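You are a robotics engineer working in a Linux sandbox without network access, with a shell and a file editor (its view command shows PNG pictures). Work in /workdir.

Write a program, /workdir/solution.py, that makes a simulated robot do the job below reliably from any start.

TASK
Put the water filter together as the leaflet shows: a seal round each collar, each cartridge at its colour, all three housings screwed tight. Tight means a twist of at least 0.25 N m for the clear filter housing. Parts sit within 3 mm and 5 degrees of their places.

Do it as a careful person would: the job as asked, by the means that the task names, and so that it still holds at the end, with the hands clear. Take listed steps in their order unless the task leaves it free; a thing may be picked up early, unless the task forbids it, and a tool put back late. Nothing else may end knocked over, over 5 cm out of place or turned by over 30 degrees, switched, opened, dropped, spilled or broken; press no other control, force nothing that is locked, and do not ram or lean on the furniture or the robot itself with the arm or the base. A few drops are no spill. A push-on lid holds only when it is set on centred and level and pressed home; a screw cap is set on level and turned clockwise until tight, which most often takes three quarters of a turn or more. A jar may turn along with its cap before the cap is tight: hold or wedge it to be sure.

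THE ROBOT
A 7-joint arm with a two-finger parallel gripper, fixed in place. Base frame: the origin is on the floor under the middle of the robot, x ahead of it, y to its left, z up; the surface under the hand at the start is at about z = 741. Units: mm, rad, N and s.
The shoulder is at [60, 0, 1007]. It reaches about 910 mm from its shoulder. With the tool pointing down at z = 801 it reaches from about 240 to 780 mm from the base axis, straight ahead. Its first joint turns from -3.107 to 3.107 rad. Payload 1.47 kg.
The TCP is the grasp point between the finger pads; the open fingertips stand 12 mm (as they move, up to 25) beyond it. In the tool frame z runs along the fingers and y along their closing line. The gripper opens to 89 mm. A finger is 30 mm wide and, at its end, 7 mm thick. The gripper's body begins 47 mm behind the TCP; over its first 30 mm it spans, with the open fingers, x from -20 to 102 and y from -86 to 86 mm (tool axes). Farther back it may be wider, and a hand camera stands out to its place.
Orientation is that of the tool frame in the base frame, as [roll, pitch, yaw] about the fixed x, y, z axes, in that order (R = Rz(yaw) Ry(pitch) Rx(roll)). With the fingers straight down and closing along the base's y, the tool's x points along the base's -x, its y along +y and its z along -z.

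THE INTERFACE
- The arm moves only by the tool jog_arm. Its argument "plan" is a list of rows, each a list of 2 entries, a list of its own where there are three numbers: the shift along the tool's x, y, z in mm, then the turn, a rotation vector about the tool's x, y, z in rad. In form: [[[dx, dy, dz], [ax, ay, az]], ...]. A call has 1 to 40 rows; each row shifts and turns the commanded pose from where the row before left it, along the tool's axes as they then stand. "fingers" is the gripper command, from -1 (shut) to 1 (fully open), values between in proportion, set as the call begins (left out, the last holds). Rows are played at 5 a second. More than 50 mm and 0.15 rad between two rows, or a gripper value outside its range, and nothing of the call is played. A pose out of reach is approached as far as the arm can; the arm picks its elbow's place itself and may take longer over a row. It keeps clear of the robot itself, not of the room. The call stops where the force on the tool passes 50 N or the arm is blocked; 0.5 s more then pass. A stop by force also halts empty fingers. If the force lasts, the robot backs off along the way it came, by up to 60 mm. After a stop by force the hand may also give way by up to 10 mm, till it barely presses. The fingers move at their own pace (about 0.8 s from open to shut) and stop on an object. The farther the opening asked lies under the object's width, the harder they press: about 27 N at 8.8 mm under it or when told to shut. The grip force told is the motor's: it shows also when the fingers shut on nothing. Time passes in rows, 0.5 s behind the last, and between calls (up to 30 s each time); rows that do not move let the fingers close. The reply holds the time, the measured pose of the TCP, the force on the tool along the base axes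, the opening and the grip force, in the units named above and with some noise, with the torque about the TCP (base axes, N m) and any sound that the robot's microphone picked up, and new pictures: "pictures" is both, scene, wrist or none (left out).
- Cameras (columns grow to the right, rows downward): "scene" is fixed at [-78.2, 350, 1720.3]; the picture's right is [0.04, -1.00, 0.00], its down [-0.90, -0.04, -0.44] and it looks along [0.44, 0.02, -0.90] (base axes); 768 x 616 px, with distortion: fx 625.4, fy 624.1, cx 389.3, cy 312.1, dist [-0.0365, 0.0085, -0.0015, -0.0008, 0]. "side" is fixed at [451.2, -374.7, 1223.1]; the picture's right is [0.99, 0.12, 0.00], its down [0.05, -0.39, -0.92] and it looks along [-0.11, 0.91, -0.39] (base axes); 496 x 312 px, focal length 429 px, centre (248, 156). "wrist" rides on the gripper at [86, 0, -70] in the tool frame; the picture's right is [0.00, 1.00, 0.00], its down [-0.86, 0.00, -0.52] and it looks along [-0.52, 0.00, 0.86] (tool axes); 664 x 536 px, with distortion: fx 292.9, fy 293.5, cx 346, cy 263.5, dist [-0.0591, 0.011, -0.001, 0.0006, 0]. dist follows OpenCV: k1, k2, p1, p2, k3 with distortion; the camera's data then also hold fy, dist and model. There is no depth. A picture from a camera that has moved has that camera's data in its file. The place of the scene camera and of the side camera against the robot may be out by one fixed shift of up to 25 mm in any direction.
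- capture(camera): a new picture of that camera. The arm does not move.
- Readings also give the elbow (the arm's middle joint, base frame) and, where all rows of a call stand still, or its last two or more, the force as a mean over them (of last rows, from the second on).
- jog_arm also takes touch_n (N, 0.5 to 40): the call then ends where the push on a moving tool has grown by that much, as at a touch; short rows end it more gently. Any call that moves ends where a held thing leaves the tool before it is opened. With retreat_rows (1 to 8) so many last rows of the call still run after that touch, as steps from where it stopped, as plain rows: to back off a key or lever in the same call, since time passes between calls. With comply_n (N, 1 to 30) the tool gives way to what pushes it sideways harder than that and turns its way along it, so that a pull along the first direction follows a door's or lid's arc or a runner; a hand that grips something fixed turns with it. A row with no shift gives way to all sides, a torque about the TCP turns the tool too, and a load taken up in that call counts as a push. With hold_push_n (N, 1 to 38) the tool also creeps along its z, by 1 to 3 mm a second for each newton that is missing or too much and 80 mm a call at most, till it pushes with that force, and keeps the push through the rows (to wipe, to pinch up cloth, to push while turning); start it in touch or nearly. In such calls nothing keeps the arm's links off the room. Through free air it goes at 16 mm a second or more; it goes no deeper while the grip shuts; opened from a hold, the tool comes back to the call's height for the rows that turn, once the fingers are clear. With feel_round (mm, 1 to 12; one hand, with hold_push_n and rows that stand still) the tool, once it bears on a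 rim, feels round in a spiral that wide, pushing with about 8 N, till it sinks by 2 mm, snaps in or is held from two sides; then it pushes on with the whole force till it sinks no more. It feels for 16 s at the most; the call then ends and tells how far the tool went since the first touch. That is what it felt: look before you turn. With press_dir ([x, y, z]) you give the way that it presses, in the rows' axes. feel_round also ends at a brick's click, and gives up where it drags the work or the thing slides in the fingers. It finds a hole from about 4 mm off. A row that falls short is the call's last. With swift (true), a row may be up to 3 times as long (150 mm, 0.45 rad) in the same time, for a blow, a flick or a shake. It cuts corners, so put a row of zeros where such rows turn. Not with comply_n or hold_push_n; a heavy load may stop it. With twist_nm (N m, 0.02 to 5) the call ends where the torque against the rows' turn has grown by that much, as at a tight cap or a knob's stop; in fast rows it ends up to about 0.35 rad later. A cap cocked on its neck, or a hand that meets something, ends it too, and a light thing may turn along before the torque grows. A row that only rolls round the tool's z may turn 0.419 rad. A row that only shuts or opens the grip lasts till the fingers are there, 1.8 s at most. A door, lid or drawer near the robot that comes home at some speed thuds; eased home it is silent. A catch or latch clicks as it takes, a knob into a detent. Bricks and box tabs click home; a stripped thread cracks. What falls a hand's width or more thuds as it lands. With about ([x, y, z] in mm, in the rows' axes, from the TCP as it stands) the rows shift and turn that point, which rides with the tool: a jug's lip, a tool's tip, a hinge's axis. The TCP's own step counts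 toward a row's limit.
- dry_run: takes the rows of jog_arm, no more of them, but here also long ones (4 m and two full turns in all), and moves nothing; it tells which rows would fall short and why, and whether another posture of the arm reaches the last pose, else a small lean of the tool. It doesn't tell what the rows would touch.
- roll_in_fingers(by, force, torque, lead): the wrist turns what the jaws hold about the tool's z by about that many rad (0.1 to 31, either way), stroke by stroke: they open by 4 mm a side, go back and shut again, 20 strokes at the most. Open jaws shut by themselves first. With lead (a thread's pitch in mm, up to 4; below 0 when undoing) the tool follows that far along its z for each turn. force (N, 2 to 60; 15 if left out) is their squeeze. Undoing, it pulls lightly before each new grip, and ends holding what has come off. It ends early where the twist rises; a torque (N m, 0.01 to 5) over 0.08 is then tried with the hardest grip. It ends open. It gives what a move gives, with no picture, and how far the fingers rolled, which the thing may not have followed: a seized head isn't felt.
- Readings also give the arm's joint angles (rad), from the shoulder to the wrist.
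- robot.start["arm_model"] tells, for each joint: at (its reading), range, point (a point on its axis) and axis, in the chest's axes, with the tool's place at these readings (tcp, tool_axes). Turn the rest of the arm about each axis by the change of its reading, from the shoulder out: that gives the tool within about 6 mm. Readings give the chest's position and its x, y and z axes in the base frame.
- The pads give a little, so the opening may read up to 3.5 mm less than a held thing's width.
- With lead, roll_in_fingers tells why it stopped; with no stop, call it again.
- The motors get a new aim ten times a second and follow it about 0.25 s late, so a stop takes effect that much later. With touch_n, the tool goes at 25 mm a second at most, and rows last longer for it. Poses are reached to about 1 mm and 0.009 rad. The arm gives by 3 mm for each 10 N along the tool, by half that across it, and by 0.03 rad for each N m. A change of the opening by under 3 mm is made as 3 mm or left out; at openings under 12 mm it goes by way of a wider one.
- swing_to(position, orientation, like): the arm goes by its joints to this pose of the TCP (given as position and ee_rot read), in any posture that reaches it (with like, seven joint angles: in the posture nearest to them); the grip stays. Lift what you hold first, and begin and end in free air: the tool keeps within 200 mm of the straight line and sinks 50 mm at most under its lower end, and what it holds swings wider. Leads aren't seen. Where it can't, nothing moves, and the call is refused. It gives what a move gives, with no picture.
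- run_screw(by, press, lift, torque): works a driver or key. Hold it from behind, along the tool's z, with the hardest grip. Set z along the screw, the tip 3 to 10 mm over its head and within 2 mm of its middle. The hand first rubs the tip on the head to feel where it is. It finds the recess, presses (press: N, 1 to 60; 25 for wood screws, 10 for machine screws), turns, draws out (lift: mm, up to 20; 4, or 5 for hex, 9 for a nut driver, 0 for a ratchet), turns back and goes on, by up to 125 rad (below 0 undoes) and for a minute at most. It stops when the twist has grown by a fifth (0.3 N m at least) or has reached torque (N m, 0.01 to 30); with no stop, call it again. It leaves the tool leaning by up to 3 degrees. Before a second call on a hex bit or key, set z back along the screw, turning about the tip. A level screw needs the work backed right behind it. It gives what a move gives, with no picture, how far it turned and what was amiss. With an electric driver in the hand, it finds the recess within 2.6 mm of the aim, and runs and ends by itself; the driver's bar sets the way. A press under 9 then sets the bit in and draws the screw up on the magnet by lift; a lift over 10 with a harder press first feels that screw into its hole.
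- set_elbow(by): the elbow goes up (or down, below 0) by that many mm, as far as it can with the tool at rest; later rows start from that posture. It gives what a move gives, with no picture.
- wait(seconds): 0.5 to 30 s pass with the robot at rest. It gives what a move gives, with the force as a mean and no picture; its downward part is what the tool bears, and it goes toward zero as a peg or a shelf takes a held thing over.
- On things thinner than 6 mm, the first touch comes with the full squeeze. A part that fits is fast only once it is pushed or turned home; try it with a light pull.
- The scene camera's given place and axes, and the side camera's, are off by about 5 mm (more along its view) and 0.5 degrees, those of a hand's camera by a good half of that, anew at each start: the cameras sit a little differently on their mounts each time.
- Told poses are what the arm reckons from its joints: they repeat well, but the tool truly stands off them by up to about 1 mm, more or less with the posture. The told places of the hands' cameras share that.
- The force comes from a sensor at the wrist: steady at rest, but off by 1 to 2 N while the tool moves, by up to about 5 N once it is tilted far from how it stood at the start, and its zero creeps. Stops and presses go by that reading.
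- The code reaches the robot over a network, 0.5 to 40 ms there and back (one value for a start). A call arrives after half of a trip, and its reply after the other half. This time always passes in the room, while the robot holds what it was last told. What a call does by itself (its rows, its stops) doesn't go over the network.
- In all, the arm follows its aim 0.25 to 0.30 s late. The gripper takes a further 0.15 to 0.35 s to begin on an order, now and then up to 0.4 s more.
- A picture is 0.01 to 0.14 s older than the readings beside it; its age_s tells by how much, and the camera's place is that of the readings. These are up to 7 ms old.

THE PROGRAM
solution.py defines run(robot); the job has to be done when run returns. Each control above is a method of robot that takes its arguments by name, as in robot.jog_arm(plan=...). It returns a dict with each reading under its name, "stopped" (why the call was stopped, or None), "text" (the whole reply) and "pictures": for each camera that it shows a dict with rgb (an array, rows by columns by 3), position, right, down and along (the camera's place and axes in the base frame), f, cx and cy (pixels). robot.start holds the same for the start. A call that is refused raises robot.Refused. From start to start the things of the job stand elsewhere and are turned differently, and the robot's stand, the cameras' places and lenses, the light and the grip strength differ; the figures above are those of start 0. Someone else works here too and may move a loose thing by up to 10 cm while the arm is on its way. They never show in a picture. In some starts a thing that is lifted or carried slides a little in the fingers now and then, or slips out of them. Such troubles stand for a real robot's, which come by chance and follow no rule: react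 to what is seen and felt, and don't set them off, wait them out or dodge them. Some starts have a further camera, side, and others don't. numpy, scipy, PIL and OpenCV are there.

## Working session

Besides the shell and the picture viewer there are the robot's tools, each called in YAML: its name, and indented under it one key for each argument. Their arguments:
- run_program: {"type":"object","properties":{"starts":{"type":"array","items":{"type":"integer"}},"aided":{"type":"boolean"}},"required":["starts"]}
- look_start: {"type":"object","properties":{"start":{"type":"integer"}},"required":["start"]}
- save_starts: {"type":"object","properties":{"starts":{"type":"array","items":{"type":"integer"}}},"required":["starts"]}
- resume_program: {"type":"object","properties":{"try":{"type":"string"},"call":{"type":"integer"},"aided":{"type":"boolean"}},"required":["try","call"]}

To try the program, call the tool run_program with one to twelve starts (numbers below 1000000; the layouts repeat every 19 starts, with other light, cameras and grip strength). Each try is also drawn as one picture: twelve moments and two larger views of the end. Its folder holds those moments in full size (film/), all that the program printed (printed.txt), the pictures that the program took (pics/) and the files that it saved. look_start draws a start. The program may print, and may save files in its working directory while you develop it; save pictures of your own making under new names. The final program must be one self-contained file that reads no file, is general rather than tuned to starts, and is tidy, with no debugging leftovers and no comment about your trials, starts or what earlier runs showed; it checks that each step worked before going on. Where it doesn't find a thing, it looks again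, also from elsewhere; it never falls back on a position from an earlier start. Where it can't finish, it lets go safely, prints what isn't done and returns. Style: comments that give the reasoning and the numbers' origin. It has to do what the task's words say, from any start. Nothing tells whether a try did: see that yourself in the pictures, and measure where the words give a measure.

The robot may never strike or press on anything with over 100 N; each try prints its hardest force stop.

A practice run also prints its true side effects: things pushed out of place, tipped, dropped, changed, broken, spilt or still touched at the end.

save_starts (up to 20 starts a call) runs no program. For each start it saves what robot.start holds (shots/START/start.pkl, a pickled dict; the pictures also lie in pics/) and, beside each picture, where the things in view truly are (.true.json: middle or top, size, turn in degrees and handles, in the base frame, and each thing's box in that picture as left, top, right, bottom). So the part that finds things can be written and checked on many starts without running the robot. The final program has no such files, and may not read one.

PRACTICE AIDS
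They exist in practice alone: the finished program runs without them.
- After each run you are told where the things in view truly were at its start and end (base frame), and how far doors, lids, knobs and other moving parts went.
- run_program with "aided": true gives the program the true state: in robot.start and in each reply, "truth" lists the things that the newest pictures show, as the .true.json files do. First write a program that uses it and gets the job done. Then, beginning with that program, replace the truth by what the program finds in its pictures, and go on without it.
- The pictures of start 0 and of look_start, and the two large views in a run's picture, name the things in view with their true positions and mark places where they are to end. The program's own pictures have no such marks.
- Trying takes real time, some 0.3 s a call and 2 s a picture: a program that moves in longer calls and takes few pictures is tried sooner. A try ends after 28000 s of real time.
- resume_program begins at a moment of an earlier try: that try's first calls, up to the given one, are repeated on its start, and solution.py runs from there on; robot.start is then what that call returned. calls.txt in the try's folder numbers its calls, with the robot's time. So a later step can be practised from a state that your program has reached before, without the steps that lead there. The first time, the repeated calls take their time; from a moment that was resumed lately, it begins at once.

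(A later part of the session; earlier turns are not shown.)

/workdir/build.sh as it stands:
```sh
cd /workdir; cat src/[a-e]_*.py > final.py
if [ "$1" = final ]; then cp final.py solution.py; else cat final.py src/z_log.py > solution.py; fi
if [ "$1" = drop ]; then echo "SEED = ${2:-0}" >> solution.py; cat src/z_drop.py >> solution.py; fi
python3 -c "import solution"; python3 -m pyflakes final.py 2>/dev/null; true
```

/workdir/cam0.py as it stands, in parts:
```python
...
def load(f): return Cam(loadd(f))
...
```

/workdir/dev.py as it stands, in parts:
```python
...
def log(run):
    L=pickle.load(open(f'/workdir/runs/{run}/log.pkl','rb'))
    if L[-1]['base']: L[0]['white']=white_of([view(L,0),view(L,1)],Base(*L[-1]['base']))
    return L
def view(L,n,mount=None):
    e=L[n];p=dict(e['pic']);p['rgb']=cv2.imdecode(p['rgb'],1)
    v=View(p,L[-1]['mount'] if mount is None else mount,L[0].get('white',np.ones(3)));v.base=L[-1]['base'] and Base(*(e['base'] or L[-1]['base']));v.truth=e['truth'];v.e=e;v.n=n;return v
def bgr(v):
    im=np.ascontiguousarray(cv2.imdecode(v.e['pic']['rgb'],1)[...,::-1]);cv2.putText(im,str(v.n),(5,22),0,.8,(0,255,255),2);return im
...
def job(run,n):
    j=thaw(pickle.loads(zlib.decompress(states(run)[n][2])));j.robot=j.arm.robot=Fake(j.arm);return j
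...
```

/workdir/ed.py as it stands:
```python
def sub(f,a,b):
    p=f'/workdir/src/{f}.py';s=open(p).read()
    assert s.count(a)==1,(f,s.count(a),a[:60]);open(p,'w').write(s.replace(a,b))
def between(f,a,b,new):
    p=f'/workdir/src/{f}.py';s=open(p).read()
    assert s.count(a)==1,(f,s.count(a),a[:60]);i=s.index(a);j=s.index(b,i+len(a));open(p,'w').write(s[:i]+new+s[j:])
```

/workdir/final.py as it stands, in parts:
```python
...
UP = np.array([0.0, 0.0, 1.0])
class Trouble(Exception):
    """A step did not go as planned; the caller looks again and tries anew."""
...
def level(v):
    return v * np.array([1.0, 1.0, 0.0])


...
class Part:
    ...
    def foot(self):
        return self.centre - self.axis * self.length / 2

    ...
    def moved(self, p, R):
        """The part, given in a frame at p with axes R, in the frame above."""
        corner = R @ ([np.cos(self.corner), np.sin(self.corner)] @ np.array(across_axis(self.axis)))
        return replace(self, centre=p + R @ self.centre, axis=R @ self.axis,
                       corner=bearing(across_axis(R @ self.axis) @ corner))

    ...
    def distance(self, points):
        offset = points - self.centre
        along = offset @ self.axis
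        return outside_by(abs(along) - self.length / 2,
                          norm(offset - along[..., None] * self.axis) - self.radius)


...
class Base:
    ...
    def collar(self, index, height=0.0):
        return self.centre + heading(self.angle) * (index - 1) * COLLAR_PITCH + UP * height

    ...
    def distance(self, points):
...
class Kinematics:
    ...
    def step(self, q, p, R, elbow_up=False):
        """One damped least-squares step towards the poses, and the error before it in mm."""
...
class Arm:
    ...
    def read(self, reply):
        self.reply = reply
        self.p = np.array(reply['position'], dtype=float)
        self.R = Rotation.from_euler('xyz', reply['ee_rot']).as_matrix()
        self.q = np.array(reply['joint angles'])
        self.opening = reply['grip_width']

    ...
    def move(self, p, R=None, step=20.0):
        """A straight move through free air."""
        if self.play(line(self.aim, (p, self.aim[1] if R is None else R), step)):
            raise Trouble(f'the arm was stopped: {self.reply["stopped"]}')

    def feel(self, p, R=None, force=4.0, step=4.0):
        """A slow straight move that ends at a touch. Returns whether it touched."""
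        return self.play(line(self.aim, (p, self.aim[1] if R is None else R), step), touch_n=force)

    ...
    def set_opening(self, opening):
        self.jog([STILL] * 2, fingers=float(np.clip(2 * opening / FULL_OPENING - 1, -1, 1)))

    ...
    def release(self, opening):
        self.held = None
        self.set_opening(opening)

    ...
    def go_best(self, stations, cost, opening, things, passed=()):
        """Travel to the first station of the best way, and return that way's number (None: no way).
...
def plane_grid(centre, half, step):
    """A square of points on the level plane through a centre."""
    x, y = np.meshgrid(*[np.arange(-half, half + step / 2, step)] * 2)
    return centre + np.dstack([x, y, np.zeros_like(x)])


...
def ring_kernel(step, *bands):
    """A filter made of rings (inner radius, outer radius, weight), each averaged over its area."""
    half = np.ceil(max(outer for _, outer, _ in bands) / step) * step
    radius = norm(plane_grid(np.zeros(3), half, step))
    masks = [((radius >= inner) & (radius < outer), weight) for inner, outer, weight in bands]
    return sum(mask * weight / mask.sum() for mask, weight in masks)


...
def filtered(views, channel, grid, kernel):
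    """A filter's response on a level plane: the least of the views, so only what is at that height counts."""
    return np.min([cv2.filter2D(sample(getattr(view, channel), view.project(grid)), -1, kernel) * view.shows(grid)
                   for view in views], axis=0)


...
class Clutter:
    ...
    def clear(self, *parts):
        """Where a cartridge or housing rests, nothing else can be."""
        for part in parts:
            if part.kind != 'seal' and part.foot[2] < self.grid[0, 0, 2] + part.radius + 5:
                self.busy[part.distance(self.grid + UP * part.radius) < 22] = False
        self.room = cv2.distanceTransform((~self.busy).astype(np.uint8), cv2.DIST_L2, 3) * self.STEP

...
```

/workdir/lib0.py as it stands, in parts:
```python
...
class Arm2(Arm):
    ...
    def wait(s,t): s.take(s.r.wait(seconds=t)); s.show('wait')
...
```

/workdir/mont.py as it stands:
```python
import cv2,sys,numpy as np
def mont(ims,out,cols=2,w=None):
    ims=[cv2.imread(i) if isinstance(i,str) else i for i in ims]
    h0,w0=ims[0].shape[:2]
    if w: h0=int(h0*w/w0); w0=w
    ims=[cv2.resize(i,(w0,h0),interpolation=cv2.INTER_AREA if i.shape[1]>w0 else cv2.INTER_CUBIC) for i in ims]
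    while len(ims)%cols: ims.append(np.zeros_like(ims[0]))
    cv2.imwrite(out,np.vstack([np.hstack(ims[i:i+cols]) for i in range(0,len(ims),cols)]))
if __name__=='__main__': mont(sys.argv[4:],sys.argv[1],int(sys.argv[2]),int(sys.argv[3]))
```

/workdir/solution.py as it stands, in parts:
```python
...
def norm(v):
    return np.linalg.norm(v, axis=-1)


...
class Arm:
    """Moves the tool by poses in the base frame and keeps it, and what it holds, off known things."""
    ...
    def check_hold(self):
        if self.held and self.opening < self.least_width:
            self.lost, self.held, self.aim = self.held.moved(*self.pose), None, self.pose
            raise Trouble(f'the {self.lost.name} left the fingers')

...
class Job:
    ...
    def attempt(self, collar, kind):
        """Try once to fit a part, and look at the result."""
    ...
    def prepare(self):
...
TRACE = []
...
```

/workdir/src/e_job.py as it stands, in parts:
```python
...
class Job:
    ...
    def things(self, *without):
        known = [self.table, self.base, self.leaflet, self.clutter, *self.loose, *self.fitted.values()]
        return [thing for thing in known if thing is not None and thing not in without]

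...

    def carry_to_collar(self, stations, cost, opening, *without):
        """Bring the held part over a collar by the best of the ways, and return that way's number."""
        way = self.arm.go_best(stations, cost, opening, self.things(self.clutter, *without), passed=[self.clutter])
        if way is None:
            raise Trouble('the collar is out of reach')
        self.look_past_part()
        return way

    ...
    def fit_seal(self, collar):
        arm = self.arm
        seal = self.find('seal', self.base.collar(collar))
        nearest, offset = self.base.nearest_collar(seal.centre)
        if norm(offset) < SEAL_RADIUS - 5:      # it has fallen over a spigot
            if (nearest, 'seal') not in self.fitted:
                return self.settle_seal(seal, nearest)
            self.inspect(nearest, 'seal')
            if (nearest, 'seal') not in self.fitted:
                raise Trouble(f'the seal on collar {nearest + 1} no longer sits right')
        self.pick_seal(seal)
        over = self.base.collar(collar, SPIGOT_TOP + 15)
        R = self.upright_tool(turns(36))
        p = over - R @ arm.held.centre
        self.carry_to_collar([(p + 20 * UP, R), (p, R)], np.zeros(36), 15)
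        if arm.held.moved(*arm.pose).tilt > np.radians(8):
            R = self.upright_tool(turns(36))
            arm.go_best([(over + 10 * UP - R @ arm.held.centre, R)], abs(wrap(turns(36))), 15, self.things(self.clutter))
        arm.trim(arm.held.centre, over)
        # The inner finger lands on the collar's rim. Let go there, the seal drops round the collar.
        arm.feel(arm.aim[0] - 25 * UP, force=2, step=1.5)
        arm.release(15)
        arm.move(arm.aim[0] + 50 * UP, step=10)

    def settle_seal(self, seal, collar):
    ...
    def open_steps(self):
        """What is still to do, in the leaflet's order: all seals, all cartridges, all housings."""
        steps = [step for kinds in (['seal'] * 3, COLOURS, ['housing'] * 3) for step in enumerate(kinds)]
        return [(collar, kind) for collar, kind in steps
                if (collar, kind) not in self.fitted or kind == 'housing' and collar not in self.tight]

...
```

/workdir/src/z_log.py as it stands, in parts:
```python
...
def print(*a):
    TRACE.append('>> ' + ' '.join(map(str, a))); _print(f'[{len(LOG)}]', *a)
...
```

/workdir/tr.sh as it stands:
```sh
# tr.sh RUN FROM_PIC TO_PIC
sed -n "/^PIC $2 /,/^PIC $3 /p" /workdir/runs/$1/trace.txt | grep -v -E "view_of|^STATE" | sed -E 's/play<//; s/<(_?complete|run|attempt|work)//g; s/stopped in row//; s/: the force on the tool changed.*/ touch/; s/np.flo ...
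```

```bash
cd /workdir && cat > t32.py <<'E'
from dev import *
import re
def carries(run):
    t=open(f'runs/{run}/trace.txt').read().split('\n'); L=pickle.load(open(f'runs/{run}/log.pkl','rb'))
    st=None;lift=None
    for l in t:
        if l.startswith('STATE'): st=int(l.split()[1])
        if 'move<lift' in l: lift=l
        if l.startswith('PIC') and "'look_past_part', 'carry_to_collar'" in l:
            e=L[int(l.split()[1])]; j=job(run,st); a=j.arm
            q=np.array(re.search(r' q\[(.*?)\]',lift).group(1).split(),float); p=np.array(re.search(r' p\[(.*?)\]',lift).group(1).split(),float)
            R=L[int(l.split()[1])-1]['pose'][1]
            for _ in range(8): q=a.kinematics.step(q[None],p,R)[0][0]
            a.p,a.R,a.q=p,R,q; a.aim=a.pose; a.robot.cmd=a.aim; a.opening=e['opening']; a.held=Part(*e['held']); a.least_width=0
            j.loose=[Part(**d) for d in e['loose']]; j.clutter.clear(a.held.moved(p-25*UP,R))
            yield j,j.open_steps()[0]
class Done(Exception): pass
def stop(*a,**k): raise Done
if __name__=='__main__':
  for run in sys.argv[1:]:
    out=[]
    for j,(c,kind) in carries(run):
        P=[];pl=j.arm.play
        def play(poses,**o): P.extend(poses); return pl(poses,**o)
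        j.arm.play=play; j.look_past_part=stop; j.pick_seal=j.fetch=lambda *a:None; j.find=lambda *a:Part('seal',np.zeros(3),UP)
        try: {'seal':j.fit_seal,'housing':j.set_housing_on}.get(kind,j.fit_cartridge)(c)
        except Done: pass
        except Trouble as t: out.append(f'{kind[0]}:{t}');continue
        low=[j.arm.held.moved(*x).foot[2]-j.table.z for x in P]
        out.append(f'{kind[0]}:{max(low):.0f}/{len(P)}')
    print(run,*out)
E
time python3 t32.py $(ls runs | grep -E '^04[34]'); grep -B3 -m1 "left the fingers" runs/041_start54/trace.txt | cut -c1-200
```

```text
043_start100 s:143/15 s:143/14 s:143/14 w:163/25 b:113/18 o:163/20 h:170/17 h:220/21 h:220/26
043_start101 s:143/19 s:143/16 s:193/20 w:113/15 b:113/22 o:163/44 h:170/22 h:170/21 h:170/15
043_start102 s:143/18 s:144/18 s:144/19 w:113/18 w:113/2 w:113/2 b:113/20 o:163/24 h:220/24 h:220/19 h:220/24
043_start103 s:143/15 s:143/18 s:143/19 w:113/22 b:163/28 o:113/19 h:170/14 h:170/27 h:170/28
043_start104 s:143/19 s:143/19 s:145/19 w:163/24 b:113/14 o:163/20 h:183/25 h:220/21 h:170/40
043_start105 s:143/15 s:143/17 s:143/19 w:113/10 b:113/10 o:163/33 h:170/21 h:170/23 h:170/15
044_start106 s:143/18 s:143/15 s:193/18 w:113/11 b:113/16 o:213/32 h:170/26 h:170/24 h:170/15
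044_start107 s:143/17 s:143/17 s:143/19 w:113/42 b:163/23 o:163/34 h:170/16 h:220/23 h:220/29
044_start108 s:143/14 s:143/14 s:143/15 w:113/17 b:113/16 o:113/18 h:175/31 h:220/22 h:220/29
044_start109 s:143/17 s:143/15 s:143/16 w:163/29 b:113/16 o:163/16 h:170/12 h:220/21 h:220/25
044_start110 s:143/18 s:143/19 s:143/18 w:113/14 b:113/17 o:113/26 h:170/13 h:170/26 h:170/28
044_start111 s:143/13 s:143/14 s:143/16 w:113/10 b:113/15 o:113/27 h:220/21 h:170/31 h:170/14
044_start112 s:143/15 s:143/18 s:143/13 w:113/20 b:113/17 o:163/18 h:170/16 h:220/22 h:220/23
044_start113 s:143/17 s:143/18 s:143/17 w:113/23 b:113/15 o:163/32 h:170/15 h:170/21 h:170/36
044_start114 s:143/14 s:143/14 s:143/21 w:113/11 b:113/24 o:113/44 h:220/19 h:220/21 h:220/26
044_start115 s:143/16 s:143/16
044_start116 s:143/15 s:143/19 s:144/17 w:113/20 b:113/13 o:213/47 h:220/27 h:170/28 h:170/37
044_start117 s:143/14 s:143/14 s:143/14 w:113/21 b:113/16 o:114/29 h:220/18 h:170/24 h:220/30
real	0m35.671s
user	0m35.060s
sys	0m0.731s
grep: runs/041_start54/trace.txt: No such file or directory
```

```bash
cd /workdir && python3 - <<'E'
from ed import *
sub('e_job', '''    def carry_to_collar(self, stations, cost, opening, *without):
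        """Bring the held part over a collar by the best of the ways, and return that way's number."""
        way = self.arm.go_best(stations, cost, opening, self.things(self.clutter, *without), passed=[self.clutter])
''', '''    def carry_to_collar(self, stations, cost, opening, low=False):
        """Bring the held part over a collar by the best of the ways, and return that way's number.

        A low way keeps clear of the known things only, not of all that the map may hold.
        """
        way = self.arm.go_best(stations, cost, opening, self.things(self.clutter), passed=[] if low else [self.clutter])
''')
sub('e_job', '''        self.carry_to_collar([(p + 20 * UP, R), (p, R)], np.zeros(36), 15)
''', '''        # A seal that falls far may roll off like a hoop, so it is carried low. Within 200 mm of the
        # base there is no room for a dish in between; what the map holds there is the flat rest.
        self.carry_to_collar([(p + 20 * UP, R), (p, R)], np.zeros(36), 15, low=self.base.distance(seal.centre) < 200)
''')
E
sed -i "s/j.find=lambda \*a:Part('seal',np.zeros(3),UP)/j.find=lambda *a:j.arm.held.moved(j.arm.p-25*UP,j.arm.R)/" t32.py; python3 t32.py $(ls runs | grep -E '^04[34]') | cut -d' ' -f1-4 | paste - - -; grep -E "^(PIC|>>|!!|inspect)" runs/044_start116/trace.txt | sed -n '20,75p' | sed "s/'view_of', 'stereo', //" | cut -c1-70 | paste - - | head -30
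```

```text
043_start100 s:93/11 s:93/11 s:93/10	043_start101 s:93/12 s:93/9 s:193/20	043_start102 s:93/15 s:93/11 s:93/22
043_start103 s:93/13 s:93/11 s:93/13	043_start104 s:93/13 s:93/13 s:93/13	043_start105 s:93/12 s:93/10 s:143/19
044_start106 s:93/11 s:93/11 s:193/18	044_start107 s:93/11 s:93/14 s:93/18	044_start108 s:93/8 s:93/9 s:93/11
044_start109 s:93/12 s:93/14 s:93/14	044_start110 s:93/12 s:93/12 s:143/18	044_start111 s:93/10 s:93/11 s:93/9
044_start112 s:93/9 s:93/14 s:93/8	044_start113 s:93/11 s:93/11 s:93/10	044_start114 s:93/12 s:93/13 s:93/17
044_start115 s:93/11 s:93/18	044_start116 s:93/11 s:93/13 s:144/17	044_start117 s:93/9 s:93/10 s:93/12
PIC 19 ['approach', 'pick_seal', 'fit_seal', 'attempt']	!! ('the seal left the fingers',)
>> Collar 1, seal: the seal left the fingers.	PIC 20 ['inspect', '_inspect']
PIC 21 ['inspect', '_inspect']	inspect 0 seal (array([10.9,  5.4,  8.4]), 19, np.float64(1.0))
>> Collar 1: the seal does not sit right.	PIC 22 ['look_at', 'find']
PIC 23 ['look_at', 'find']	PIC 24 ['inspect', '_inspect']
PIC 25 ['inspect', '_inspect']	inspect 0 seal (array([0.8, 0.5, 8.9]), 15, np.float64(1.0))
PIC 26 ['inspect', '_inspect']	PIC 27 ['inspect', '_inspect']
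inspect 0 seal (array([0.9, 0.4, 8.6]), 15, np.float64(1.0))	>> Collar 1: the seal does not sit right.
PIC 28 ['look_at', 'find']	PIC 29 ['look_at', 'find']
PIC 30 ['inspect', '_inspect']	PIC 31 ['inspect', '_inspect']
inspect 0 seal (array([-0. , -1. ,  0.6]), 4, np.float64(1.0))	PIC 32 ['inspect', '_inspect']
PIC 33 ['inspect', '_inspect']	inspect 0 seal (array([-0.3, -0.7,  1.7]), 3, np.float64(1.0))
PIC 34 ['look_at', 'find']	PIC 35 ['look_at', 'find']
PIC 36 ['look_at', 'find']	PIC 37 ['look_at', 'find']
PIC 38 ['approach', 'pick_seal', 'fit_seal', 'attempt']	PIC 39 ['look_past_part', 'carry_to_collar', 'fit_seal', 'attempt']
PIC 40 ['inspect', '_inspect']	PIC 41 ['inspect', '_inspect']
inspect 1 seal (array([-0.3, -0.7,  1.8]), 2, np.float64(1.0))	PIC 42 ['look_at', 'find']
PIC 43 ['look_at', 'find']	PIC 44 ['approach', 'pick_seal', 'fit_seal', 'attempt']
PIC 45 ['look_past_part', 'carry_to_collar', 'fit_seal', 'attempt']	PIC 46 ['inspect', '_inspect']
PIC 47 ['inspect', '_inspect']	inspect 2 seal None
PIC 48 ['look_at', 'find']	PIC 49 ['look_at', 'find']
PIC 50 ['look_at', 'find']	PIC 51 ['look_at', 'find']
PIC 52 ['look_at', 'find']	PIC 53 ['look_at', 'find']
PIC 54 ['look_at', 'find']	PIC 55 ['look_at', 'find']
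PIC 56 ['look_at', 'find']	PIC 57 ['look_at', 'find']
PIC 58 ['approach', 'pick_seal', 'fit_seal', 'attempt']	!! ('the fingers shut to 0.0 mm on the seal, not to 8.5 mm',)
>> Collar 3, seal: the fingers shut to 0.0 mm on the seal, not to 8.5 	PIC 59 ['inspect', '_inspect']
PIC 60 ['inspect', '_inspect']	inspect 2 seal None
```

```bash
cd /workdir && python3 dev.py 3 500 044_start116 45 46 48 56 58 61; bash tr.sh 044_start116 45 46 170 | head -8;  bash tr.sh 044_start116 58 59 150 | head -9
```

```text
PIC 45 ['look_past_part', 'carry_to_collar', 'fit_seal', 'attempt']
hand seal seen [0. 0. 1.4] tilt 0 true None
279.4 move<trim<fit_seal n2 {} p[497.4 464.4 838.6] e[-0.6 0.8 -0.9] F[0.3, 0.6, 0.4] T0.01 w7.2 q[1.2 0.8 -0.5 1.4 0.4 1.1 1. ] 
280.2 move<trim<fit_seal n1 {} p[498.5 464.6 838.8] e[-0.3 1.1 -0.9] F[0.2, 0.5, 0.2] T0.0 w7.2 q[1.2 0.8 -0.5 1.4 0.4 1.1 1. ] 
283.9 feel<fit_seal n17 {'touch_n': 2} p[498.8 464.7 819. ] e[-0. 1.2 4.3] F[0.4, 0.5, 0.7] T0.01 w7.2 q[1.2 0.8 -0.5 1.4 0.4 1. 1. ] 16 touch
285.2 set_opening<release<fit_seal n2 {'fingers': -0.66} p[498.9 464.9 819.6] e[0.1 0.2 0.6] F[0.8, 1.0, 1.9] T0.01 w15.7 q[1.2 0.8 -0.5 1.4 0.4 1. 1. ] 
286.9 move<fit_seal n5 {} p[498.9 464. 869. ] e[0.1 -0.7 0. ] F[0.2, 0.5, 0.3] T0.0 w15.7 q[1.2 0.7 -0.5 1.4 0.4 1.1 1. ] 
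PIC 58 ['approach', 'pick_seal', 'fit_seal', 'attempt']
335.1 set_opening<approach<pick_seal<fit_seal n2 {'fingers': -0.59} p[552.4 240.5 832. ] e[-0.5 -0.3 -0.1] F[0.2, 0.3, 0.3] T0.01 w18.0 q[1.2 0.6 -0.8
335.9 move<approach<pick_seal<fit_seal n1 {} p[552.6 240.6 833. ] e[-0.3 0.1 0.4] F[-0.1, 0.5, 0.2] T0.01 w18.0 q[1.2 0.6 -0.8 1.9 0.5 0.9 1.6] 
338.9 feel<pick_seal<fit_seal n12 {'touch_n': 4.0} p[552.8 240.4 776. ] e[-0.1 -0.1 0.2] F[0.1, 0.5, 0.4] T0.0 w18.0 q[1.1 0.7 -0.7 1.9 0.6 0.8 1.5] 
341.2 feel<pick_seal<fit_seal n13 {'touch_n': 2} p[552.7 240.6 770.2] e[-0.2 0.1 6.6] F[0.0, 0.3, 1.0] T0.0 w18.0 q[1.1 0.7 -0.7 1.9 0.6 0.8 1.5] 9 to
342.1 move<pick_seal<fit_seal n1 {} p[552.8 240.6 770.2] e[0.1 0. -0.6] F[-0.1, 0.3, 0.7] T0.0 w18.0 q[1.1 0.7 -0.7 1.9 0.6 0.8 1.5] 
343.6 set_opening<take<lift<pick_seal<fit_seal n2 {'fingers': -1.0} p[552.5 240.7 771.2] e[-0.2 0.1 0.4] F[0.3, 0.4, 0.3] T0.0 w0.0 q[1.1 0.7 -0.7 1.9
!! ('the fingers shut to 0.0 mm on the seal, not to 8.5 mm',)
>> Collar 3, seal: the fingers shut to 0.0 mm on the seal, not to 8.5 mm.
```

View /workdir/v/a.png

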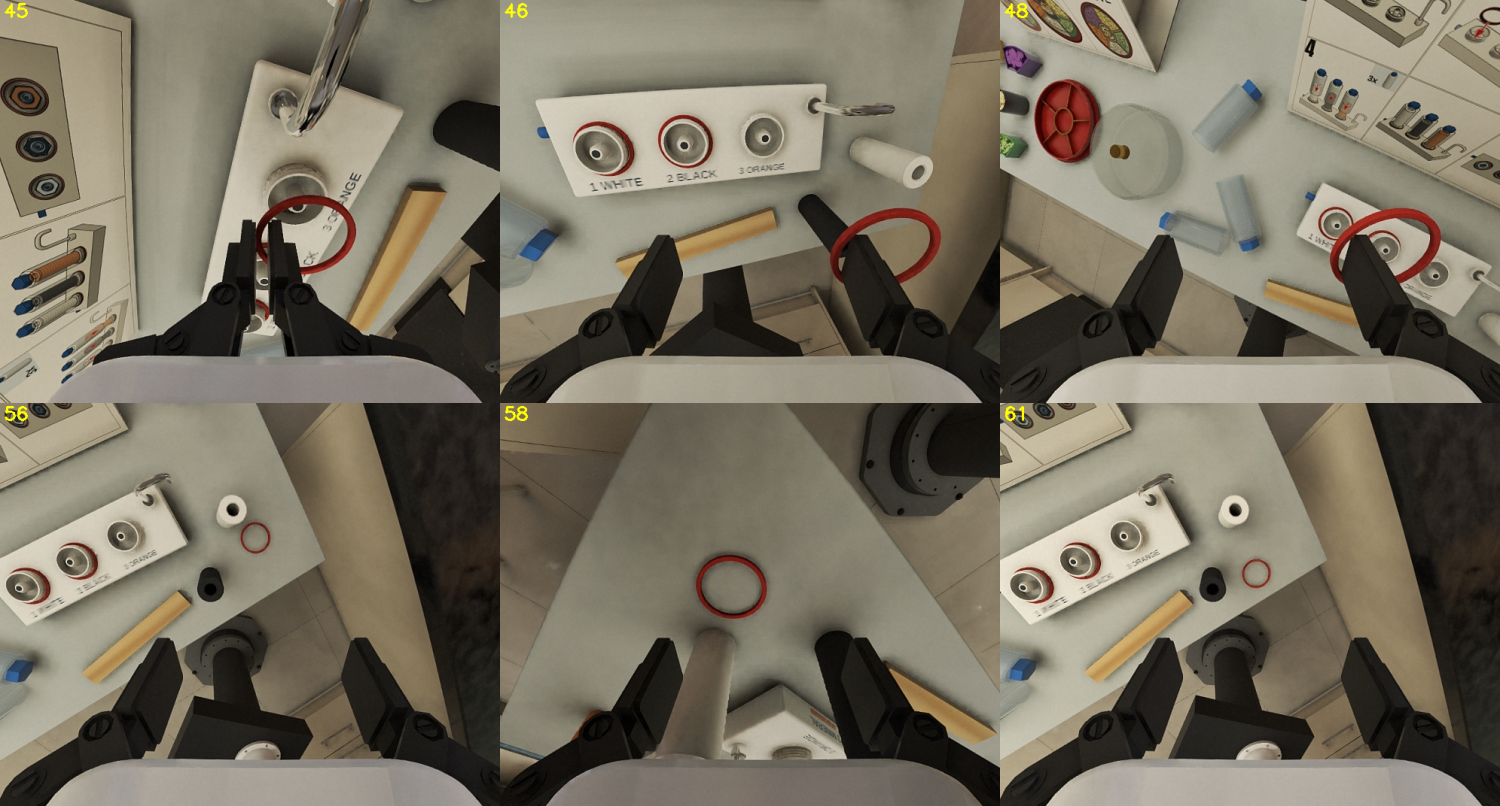

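```bash
cd /workdir && cat > t33.py <<'E'
import glob,re,os,collections
n=0;W=collections.Counter()
for d in sorted(glob.glob('runs/0[2-4]*_start*')):
    if not os.path.exists(d+'/trace.txt'): continue
    t=open(d+'/trace.txt').read().split('\n')
    for i,l in enumerate(t):
        if 'release<fit_seal' in l:
            n+=1;w=re.search(r' w([\d.]+)',t[i-1]).group(1);W[round(float(w)*2)/2]+=1
            nxt=next((x for x in t[i:] if x.startswith('inspect')),'')
            tilt=re.search(r'\]\), (\d+)',nxt)
            if 'None' in nxt or tilt and int(tilt.group(1))>7: print(d[5:],l.split()[0],'w',w,re.search(r' e(\[.*?\])',t[i-1]).group(1),re.search(r' F(\[.*?\])',l).group(1),nxt[8:60])
print(n,sorted(W.items()))
E
python3 t33.py; ls -d runs/*start54; grep -B2 -m2 "^!!" runs/*start54/trace.txt | cut -c1-190; grep -nE " (279\.4|280\.2|283\.9|285\.2|286\.9|338\.9|341\.2)" runs/044_start116/calls.txt | cut -c1-100
python3 - <<'E'
from dev import *
L=log('044_start116')
ims=[cv2.resize(bgr(view(L,n))[y:y+180,x:x+200],None,fx=2.5,fy=2.5,interpolation=2) for n,x,y in ((45,290,240),(46,420,250),(47,420,250))]
mont([np.uint8(255*(i/255)**.6) for i in ims],'v/a.png',3,500)
E
```

```text
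022_start3 186.9 w 7.7 [-0.2 -0.2  9.4] [-0.8, -0.9, 0.5] 1 seal (array([-0.3,  0.2, 19. ]), 10, np.float64(0.
022_start3 250.4 w 4.5 [0.3 0.3 0.8] [0.9, -2.3, 2.0] 1 seal (array([ 4.4, -2.6, 11.4]), 21, np.float64(1.
022_start3 339.6 w 3.5 [-0.5 -0.4  6. ] [-0.6, -1.1, 0.0] 2 seal (array([ 3.4, -4.9, 10.7]), 21, np.float64(1.
030_start3 538.7 w 9.1 [-0.1 -0.2 10.1] [-0.1, -0.6, 0.5] 2 seal (array([0.6, 0.4, 9.4]), 11, np.float64(1.0))
032_start7 138.2 w 3.1 [-1.1  0.1  9.7] [-0.3, -0.3, 0.5] 1 seal (array([ 3.3, 13.3,  9.7]), 21, np.float64(1.
033_start10 101.1 w 8.4 [-0.2  0.6  4.4] [0.0, 0.0, 0.6] 0 seal (array([ 0.1, -1.6, -6.9]), 8, np.float64(0.8
033_start10 147.4 w 8.4 [ 0.3 -0.2  4.8] [0.2, -0.2, 0.2] 1 seal (array([-1.3,  0.2,  0.4]), 10, np.float64(0.
038_start46 151.5 w 8.0 [ 0.2 -0.4  5.2] [-0.3, 0.1, 0.6] 1 seal (array([-0.3, -0.2,  0.8]), 8, np.float64(1.0
038_start49 103.2 w 3.1 [-0.4 -0.2  8.7] [-0.4, -0.4, -0.4] 0 seal (array([ 6.7, -9.1, 10.8]), 21, np.float64(1.
041_start38 264.0 w 7.6 [ 0.5 -0.   4.6] [0.7, -0.2, 0.3] 1 seal None
041_start40 258.7 w 7.1 [ 1.6 -0.5 13.3] [-1.3, 0.4, -1.0] 2 seal (array([ 0.9, -0.9,  9.3]), 15, np.float64(1.
043_start100 202.7 w 7.6 [-0.5  0.4  6.9] [-0.3, 0.4, 0.0] 2 seal (array([-0.1, -0.2,  7. ]), 10, np.float64(1.
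044_start107 107.6 w 8.4 [ 0.6 -0.2  4.4] [0.1, -0.1, 0.0] 0 seal (array([-0.4, -0.1,  8.6]), 11, np.float64(1.
044_start111 145.5 w 3.2 [ 0.8 -0.2  7.1] [-0.2, 0.0, 0.1] 1 seal (array([13.1, -6.2, 10.9]), 21, np.float64(1.
044_start116 285.2 w 7.2 [-0.   1.2  4.3] [0.8, 1.0, 1.9] 2 seal None
194 [(3.0, 3), (3.5, 1), (4.5, 1), (7.0, 2), (7.5, 32), (8.0, 50), (8.5, 102), (9.0, 3)]
runs/038_start54
92.2 play<_play2<move<lift<pick_seal n4 {} p[330.3 385.1 795.8] e[-0.1 -0.1 -0. ] F[0.1, -0.2, 0.3] T-0.01 w8.1 q[ 1.1  0.3 -0.2  2.2  0.1  0.6  1.4]  
94.1 play<_play2<travel<go_best<carry_to_collar n6 {} p[354.7 431.3 882.9] e[-0.1 -0.6  0.4] F[-0.1, -0.2, 0.1] T0.0 w0.0 q[ 1.1  0.3 -0.1  2.   0.   0.9  1.5]  
!! ('the seal left the fingers',)
--
249.1 play<_play2<travel<go_best<view_of n8 {} p[ 737.9  102.7 1060.1] e[-0.2 -0.1 -0.3] F[0.0, 0.2, 0.2] T0.0 w88.8 q[ 0.4  0.5 -0.4  1.4  0.6  1.  -0.4]  
PIC 51 ['view_of', 'stereo', 'look_at', 'find']
!! ('no loose seal is to be seen',)
158:158 279.4 s jog_arm
159:159 280.2 s jog_arm
160:160 283.9 s jog_arm
161:161 285.2 s jog_arm
162:162 286.9 s jog_arm
192:192 338.9 s jog_arm
193:193 341.2 s jog_arm
```

View /workdir/v/a.png

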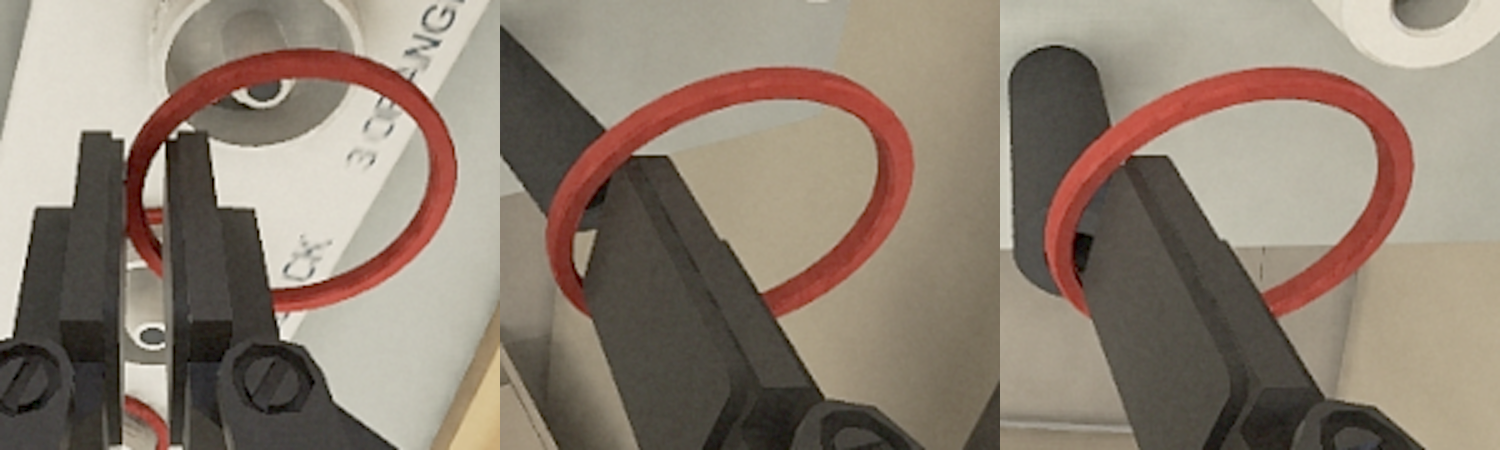

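```bash
cd /workdir && python3 - <<'E'
from ed import *
sub('e_job', '''        # The inner finger lands on the collar's rim. Let go there, the seal drops round the collar.
        arm.feel(arm.aim[0] - 25 * UP, force=2, step=1.5)
        arm.release(15)
        arm.move(arm.aim[0] + 50 * UP, step=10)
''', '''        self.let_seal_go()

    def let_seal_go(self):
        """Land the inner finger on the collar's rim. Let go there, the seal drops round the collar.

        The pinch can wedge it onto that finger, so the fingers are shut again to feel that it is gone.
        If it is not, it is drawn sideways against the spigot, 19.5 mm off, which levers it free.
        """
        arm = self.arm
        for aside in (0, 23, -25, 27):
            arm.feel(arm.aim[0] - 25 * UP, force=2, step=1.5)
            arm.release(15)
            p, R = arm.aim
            if aside:
                arm.move(p + UP)
                arm.feel(p + UP + aside * R[:, 0], force=2.5, step=2)
            arm.move(level(arm.aim[0]) + (p[2] + 18) * UP, step=10)
            arm.set_opening(0)
            if arm.opening < 2:
                return arm.move(p + 50 * UP, step=10)
            arm.move(p + 18 * UP)
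        raise Trouble('the seal sticks to the finger')
''')
E
cat mkres.py; grep -n "^STATE\|^PIC 4[45]" runs/044_start116/trace.txt | cut -c1-30 | head -12 | paste - - - - - -; python3 dev.py 2 400 041_start38 $(awk '/^264.0/{f=1} f&&/^PIC/{print $2; if(++n==2) exit}' runs/041_start38/trace.txt)
```

```text
import sys,pickle,base64,os
os.system('bash /workdir/build.sh')
run,st,code=sys.argv[1:4]
if st.startswith('p'):
    e=pickle.load(open(f'runs/{run}/log.pkl','rb'))[int(st[1:])];e={k:e[k] for k in ('mount','base','leaflet','loose','fitted')}
    init=f'''e = pickle.loads(base64.b64decode({base64.b64encode(pickle.dumps(e))!r}))
    j = Job(robot); j.mount = e['mount']; j.base = Base(*e['base']); j.table = Table(j.base.centre[2]); j.leaflet = Leaflet(**e['leaflet'])
    j.clutter = Clutter(j.base.centre); j.loose = [Part(**p) for p in e['loose']]; j.fitted = {{k: j.base.seated(*k) for k in e['fitted']}}
    j.on_table = [p.centre for p in j.loose]'''
else:
    s=pickle.load(open(f'runs/{run}/states.pkl','rb'))[int(st)];print(s[:2]);os.system(f'grep " {s[1]} s" runs/{run}/calls.txt')
    init=f'''j = thaw(pickle.loads(zlib.decompress(base64.b64decode({base64.b64encode(s[2])!r}))))
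    j.robot = j.arm.robot = robot; j.arm.read(robot.start if 'position' in robot.start else robot.wait(seconds=0.5)); JOB.append(j)'''
open('solution.py','a').write(f'''
import base64
def _run(robot):
    {init}
    arm = j.arm
'''+''.join('    '+l+'\n' for l in code.split('\n')))
45:STATE 0	61:STATE 1	72:STATE 2	98:STATE 3	124:STATE 4	159:STATE 5
165:PIC 44 ['approach', 'pick_	174:PIC 45 ['look_past_part', 	187:STATE 6	217:STATE 7	227:STATE 8	255:STATE 9
```

View /workdir/v/a.png

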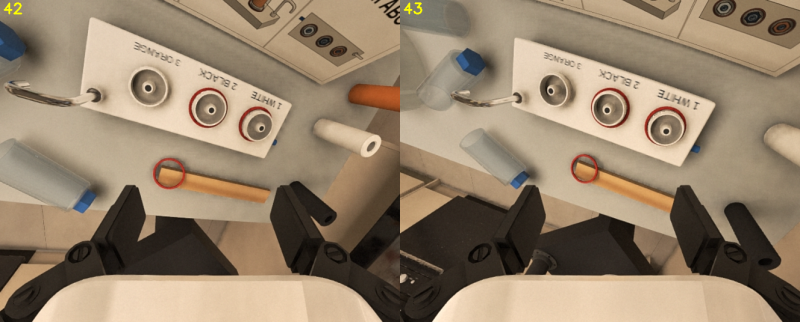

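```bash
cd /workdir && python3 mkres.py 044_start116 5 "arm.aim = (arm.p - np.array([0.1, 0.2, 0.6]), arm.R); j.loose = [p for p in j.loose if p.kind != 'seal']
f, r = arm.feel, arm.release
def once(*a, **k): arm.feel = f
def once2(*a, **k): arm.release = r
arm.feel, arm.release = once, once2
j.let_seal_go(); del arm.feel, arm.release
j.inspect(2, 'seal'); work(j, (2, 'seal'), 3)" && python3 -c "import solution"
```

```text
141 248.4 s jog_arm
((2, 'seal'), 248.4)
```

resume_program:
  try: "044_start116"
  call: 161
  aided: true

```text
start 116: the program ran to its end; ended at 440 s after 101 calls; force stops 0; side effects: none; picture: runs/045_start116/film.png
truly, at the start (base frame, mm): water filter base middle [442.0, 482.0, 804.0], turned -40.0 degrees; red seal ring middle [234.0, 420.0, 755.0], turned -27.0 degrees; white filter cartridge middle [589.0, 307.0, 796.0], turned 50.0 degrees; red seal ring middle [309.0, 381.0, 755.0], turned -27.0 degrees; black filter cartridge middle [474.0, 294.0, 796.0], turned 34.0 degrees; red seal ring middle [385.0, 342.0, 755.0], turned -27.0 degrees; orange filter cartridge middle [739.0, 463.0, 796.0], turned 119.0 degrees; clear filter housing middle [85.0, 588.0, 770.0], turned 150.0 degrees; clear filter housing middle [193.0, 603.0, 770.0], turned -88.0 degrees; clear filter housing middle [218.0, 786.0, 770.0], turned 28.0 degrees; seal rest middle [309.0, 381.0, 747.0], turned -27.0 degrees
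truly, at the end (base frame, mm): water filter base middle [442.0, 482.0, 804.0], turned -40.0 degrees; red seal ring middle [490.0, 441.0, 781.0], turned -60.0 degrees; white filter cartridge middle [589.0, 307.0, 796.0], turned 50.0 degrees; red seal ring middle [359.0, 551.0, 781.0], turned -9.0 degrees; black filter cartridge middle [474.0, 294.0, 796.0], turned 34.0 degrees; red seal ring middle [424.0, 496.0, 781.0], turned -18.0 degrees; orange filter cartridge middle [739.0, 463.0, 796.0], turned 119.0 degrees; clear filter housing middle [85.0, 588.0, 770.0], turned 150.0 degrees; clear filter housing middle [193.0, 603.0, 770.0], turned -88.0 degrees; clear filter housing middle [218.0, 786.0, 770.0], turned 28.0 degrees; seal rest middle [310.0, 381.0, 747.0], turned -27.0 degrees; water filter leaflet middle [545.0, 708.0, 874.0], turned -40.0 degrees
[12] Collar 3: the seal does not sit right.
[18] Collar 3: the seal does not sit right.
[24] twists []
```

```bash
cd /workdir && grep -v "view_of\|^PIC" runs/045_start116/trace.txt | sed -E 's/ q\[[^]]*\]//; s/<_run<run//; s/<fit_seal<attempt(<_complete)?//' | cut -c1-150 | awk 'NR<=16 || /inspect|>>|!!|take/'; python3 dev.py 3 400 045_start116 0 4 10
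```

```text
286.3 play<move<let_seal_go n2 {} p[498.8 464.2 836.9] e[ 0.  -0.3 -0.3] F[0.3, 0.7, 0.0] T0.0 w15.7  
287.9 set_opening<let_seal_go<<module> n2 {'fingers': -1.0} p[498.8 464.2 836.9] e[ 0.  -0.3 -0.3] F[0.2, 0.6, 0.1] T0.0 w7.5  
288.7 play<move<let_seal_go n1 {} p[498.8 464.2 836.9] e[ 0.  -0.3 -0.3] F[0.2, 0.6, 0.1] T0.0 w7.5  
292.2 play<feel<let_seal_go n17 {'touch_n': 2} p[499.2 464.8 819.2] e[0.4 0.3 7. ] F[0.2, 0.4, 0.8] T0.01 w7.5  stopped in row 15: the force on the to
293.6 set_opening<release<let_seal_go n2 {'fingers': -0.6629213483146068} p[499.3 465.1 819.7] e[0.1 0.3 0.5] F[0.4, 1.3, 1.6] T0.02 w15.7  
294.4 play<move<let_seal_go n1 {} p[498.7 464.6 820. ] e[-0.5 -0.2 -0.2] F[0.5, 1.4, 0.6] T0.0 w15.1  
295.6 play<feel<let_seal_go n12 {'touch_n': 2.5} p[499.7 463.9 821.1] e[-20.5   8.6   0.9] F[-0.3, 0.7, 1.1] T0.0 w15.1  stopped in row 3: the force o
297.4 play<move<let_seal_go n2 {} p[499.5 464.4 836. ] e[-0.2  0.5 -1.2] F[0.3, 0.4, 0.0] T0.01 w15.7  
299.0 set_opening<let_seal_go<<module> n2 {'fingers': -1.0} p[498.8 464.9 836. ] e[-0.9  1.  -1.2] F[0.2, 0.6, 0.0] T0.0 w7.5  
299.8 play<move<let_seal_go n1 {} p[498.8 464.9 836. ] e[-0.4  0.1 -1.2] F[0.2, 0.4, 0.1] T0.01 w7.5  
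303.1 play<feel<let_seal_go n17 {'touch_n': 2} p[498.9 465.4 818.7] e[-0.3  0.6  6.5] F[0.1, 0.4, 0.2] T0.01 w7.5  stopped in row 13: the force on the
304.4 set_opening<release<let_seal_go n2 {'fingers': -0.6629213483146068} p[499.2 465.6 819.7] e[0.3 0.2 1. ] F[0.8, 1.1, 1.5] T0.02 w14.5  
305.2 play<move<let_seal_go n1 {} p[499.2 465.6 820.6] e[0.3 0.2 0.9] F[0.4, 1.3, 0.7] T-0.01 w14.5  
308.1 play<feel<let_seal_go n13 {'touch_n': 2.5} p[483.8 472.2 820.8] e[ 7.7 -3.5  1.1] F[0.8, 0.4, -0.1] T0.03 w14.5  stopped in row 12: the force on
309.3 play<move<let_seal_go n2 {} p[484.3 472.7 835.9] e[ 0.5  0.5 -0.8] F[0.2, 0.4, 0.2] T0.0 w14.5  
310.7 set_opening<let_seal_go<<module> n2 {'fingers': -1.0} p[484.3 472.7 835.9] e[ 0.5  0.5 -0.8] F[0.2, 0.4, 0.3] T0.0 w0.0  
inspect 2 seal (array([-16.2,   3.3,  10.4]), 21, np.float64(1.0))
inspect 2 seal (array([-1. , -0. ,  7.8]), 14, np.float64(1.0))
inspect 2 seal (array([-1. ,  0.2,  9. ]), 14, np.float64(1.0))
>> Collar 3: the seal does not sit right.
inspect 2 seal (array([-0.3,  0.4,  8.3]), 10, np.float64(1.0))
inspect 2 seal (array([-0.4,  0.2,  8.2]), 11, np.float64(1.0))
>> Collar 3: the seal does not sit right.
inspect 2 seal (array([ 0.2, -0.8,  1.8]), 2, np.float64(1.0))
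inspect 2 seal (array([ 0.3, -1. ,  1.1]), 2, np.float64(1.0))
```

View /workdir/v/a.png

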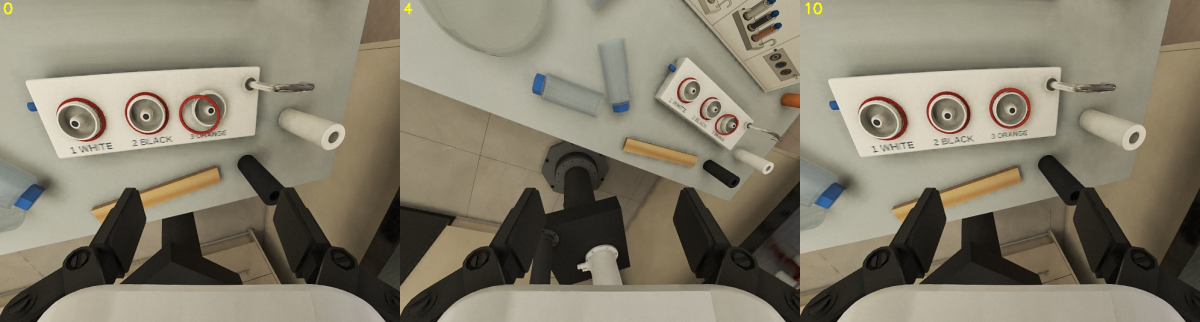

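```bash
cd /workdir && python3 - <<'E'
from ed import *
sub('e_job', '''                arm.move(p + UP)
                arm.feel(p + UP + aside * R[:, 0], force=2.5, step=2)
''','''                arm.move(p + 2 * UP)
                arm.feel(p + 2 * UP + aside * R[:, 0], force=3, step=2)
''')
E
python3 mkres.py 044_start116 6 "def tr():
    r = robot.capture(camera='wrist')
    print(r['time'], r['ft_force'], r['torque'], [(t['name'][:5], arm.R.T @ (np.array(t['centre']) - arm.p)) for t in r['truth'] if norm(np.array(t['centre']) - arm.p) < 160])
arm.aim = arm.pose; tr(); arm.feel(arm.p - 12 * UP, force=2, step=1); print(arm.p); tr(); arm.set_opening(0); print(arm.opening); tr()" && python3 -c "import solution"
```

```text
166 294.5 s jog_arm
167 294.5 s capture
((2, 'seal'), 294.5)
```

resume_program:
  try: "044_start116"
  call: 192
  aided: true

```text
start 116: the program ran to its end; ended at 339 s after 1 calls; force stops 0; side effects: none; picture: runs/046_start116/film.png
truly, at the start (base frame, mm): water filter base middle [442.0, 482.0, 804.0], turned -40.0 degrees; red seal ring middle [234.0, 420.0, 755.0], turned -27.0 degrees; white filter cartridge middle [589.0, 307.0, 796.0], turned 50.0 degrees; red seal ring middle [309.0, 381.0, 755.0], turned -27.0 degrees; black filter cartridge middle [474.0, 294.0, 796.0], turned 34.0 degrees; red seal ring middle [385.0, 342.0, 755.0], turned -27.0 degrees; orange filter cartridge middle [739.0, 463.0, 796.0], turned 119.0 degrees; clear filter housing middle [85.0, 588.0, 770.0], turned 150.0 degrees; clear filter housing middle [193.0, 603.0, 770.0], turned -88.0 degrees; clear filter housing middle [218.0, 786.0, 770.0], turned 28.0 degrees; seal rest middle [309.0, 381.0, 747.0],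 turned -27.0 degrees
truly, at the end (base frame, mm): water filter base middle [442.0, 482.0, 804.0], turned -40.0 degrees; red seal ring middle [514.0, 216.0, 743.0], turned -34.0 degrees; white filter cartridge middle [589.0, 307.0, 796.0], turned 50.0 degrees; red seal ring middle [359.0, 551.0, 781.0], turned -9.0 degrees; black filter cartridge middle [474.0, 294.0, 796.0], turned 34.0 degrees; red seal ring middle [424.0, 496.0, 781.0], turned -18.0 degrees; orange filter cartridge middle [739.0, 463.0, 796.0], turned 119.0 degrees; clear filter housing middle [85.0, 588.0, 770.0], turned 150.0 degrees; clear filter housing middle [193.0, 603.0, 770.0], turned -88.0 degrees; clear filter housing middle [218.0, 786.0, 770.0], turned 28.0 degrees; seal rest middle [310.0, 381.0, 747.0], turned -27.0 degrees
[0] se; tr(); arm.feel(arm.p - 12 * UP, force=2, step=1); print(arm.p); tr(); arm.set_opening(0); print(arm.opening); tr()
                        ~~^^
  File "solution.py", line 2079, in tr
    print(r['time'], r['ft_force'], r['torque'], [(t['name'][:5], arm.R.T @ (np.array(t['centre']) - arm.p)) for t in r['truth'] if norm(np.array(t['centre']) - arm.p) < 160])
          ~^^^^^^^^
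KeyError: 'time'

[0] twists []
```

```bash
cd /workdir && python3 - <<'E'
from dev import *
L=log('044_start116')
for n in (56,57,58,61):
    v=view(L,n); g=plane_grid(np.array([540,230,743.]),90,1.5)
    r=filtered([v],'redness',g,ring_kernel(1.5,(17,22,-.5),(24.5,29.5,1),(32,37,-.5)))
    print(n,v.e['t'],g[np.unravel_index(r.argmax(),r.shape)])
E
cat src/z_drop.py
```

```text
56 323.9 [577.5 243.5 743. ]
57 326.6 [577.5 243.5 743. ]
58 333.2 [577.5 243.5 743. ]
61 359.9 [514.5 216.5 743. ]


# ======== development overlay: let go of the load at a random point of a carry ========
_play = Arm.play
DROPS = {'left': 4, 'rng': None, 'p': {'seal': 0.2, 'housing': 0.35}, 'last': -99}
def _play2(self, poses, **o):
    D = DROPS
    if D['rng'] is None: D['rng'] = np.random.default_rng(int(abs(sum(self.robot.start['pictures']['scene']['position'])) * 10) + SEED)
    if (self.held and sys._getframe(1).f_code.co_name == 'travel' and len(poses) > 5 and D['left'] and len(LOG) > D['last'] + 12
            and D['rng'].random() < D['p'].get(self.held.kind, 0.45)):
        D['left'] -= 1; D['last'] = len(LOG)
        k = int(D['rng'].integers(2, len(poses))); _play(self, poses[:k]); h = self.held.moved(*self.pose)
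        self.set_opening(self.opening + 8); self.robot.wait(seconds=1.5); self.set_opening(0)
        T = self.robot.capture(camera='scene').get('truth') or []
        T = sorted([t for t in T if h.kind in t['name'] and 'rest' not in t['name']], key=lambda t: norm(level(t['centre'] - h.centre)))
        print('DROP', h.kind, h.centre, 'tilt %.0f' % np.degrees(h.tilt), '->', [(t['centre'], t['tilt']) for t in T[:1]])
        self.check_hold()
        return _play(self, poses[k:], **o)
    return _play(self, poses, **o)
Arm.play = _play2
```

```bash
cd /workdir && cat > src/z_sealdrop.py <<'E'


_play = Arm.play
D = {'left': 12, 'rng': None, 'out': []}
def _play2(self, poses, **o):
    if D['rng'] is None: D['rng'] = np.random.default_rng(int(abs(sum(self.robot.start['pictures']['scene']['position'])) * 10))
    if self.held and sys._getframe(1).f_code.co_name == 'travel' and len(poses) > 4 and D['left'] and D['rng'].random() < 0.85:
        D['left'] -= 1
        k = int(D['rng'].integers(1, len(poses) - 2)); _play(self, poses[:k]); h = self.held.moved(*self.pose)
        self.least_width = 0
        _play(self, poses[k:k + 3], fingers=-0.7); self.robot.wait(seconds=2); self.set_opening(0); self.least_width = 2
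        T = (self.robot.capture(camera='scene').get('truth') or []) + (self.robot.capture(camera='wrist').get('truth') or [])
        T = sorted([t for t in T if 'ring' in t['name']], key=lambda t: norm(level(t['centre'] - h.centre)))
        D['out'].append((round(h.centre[2] - self.table.z), *[(round(norm(level(t['centre'] - h.centre))), round(t['tilt'])) for t in T[:1]]))
        self.check_hold()
        return _play(self, poses[k + 3:], **o)
    return _play(self, poses, **o)
Arm.play = _play2
def _run(robot):
    global _print
    keep, _print = _print, lambda *a: None
    j = Job(robot); j.prepare(); n = 0
    while j.open_steps()[0][1] == 'seal' and n < 32 and sum('no loose' in l for l in TRACE) < 3:
        j.attempt(*j.open_steps()[0]); n += 1
    _print = keep
    print(n, D['out'], Counter(l[12:] for l in TRACE if l.startswith('>>')))
E
bash build.sh; cat src/z_sealdrop.py >> solution.py; python3 -c "import solution"
```

```text
(no output)
```

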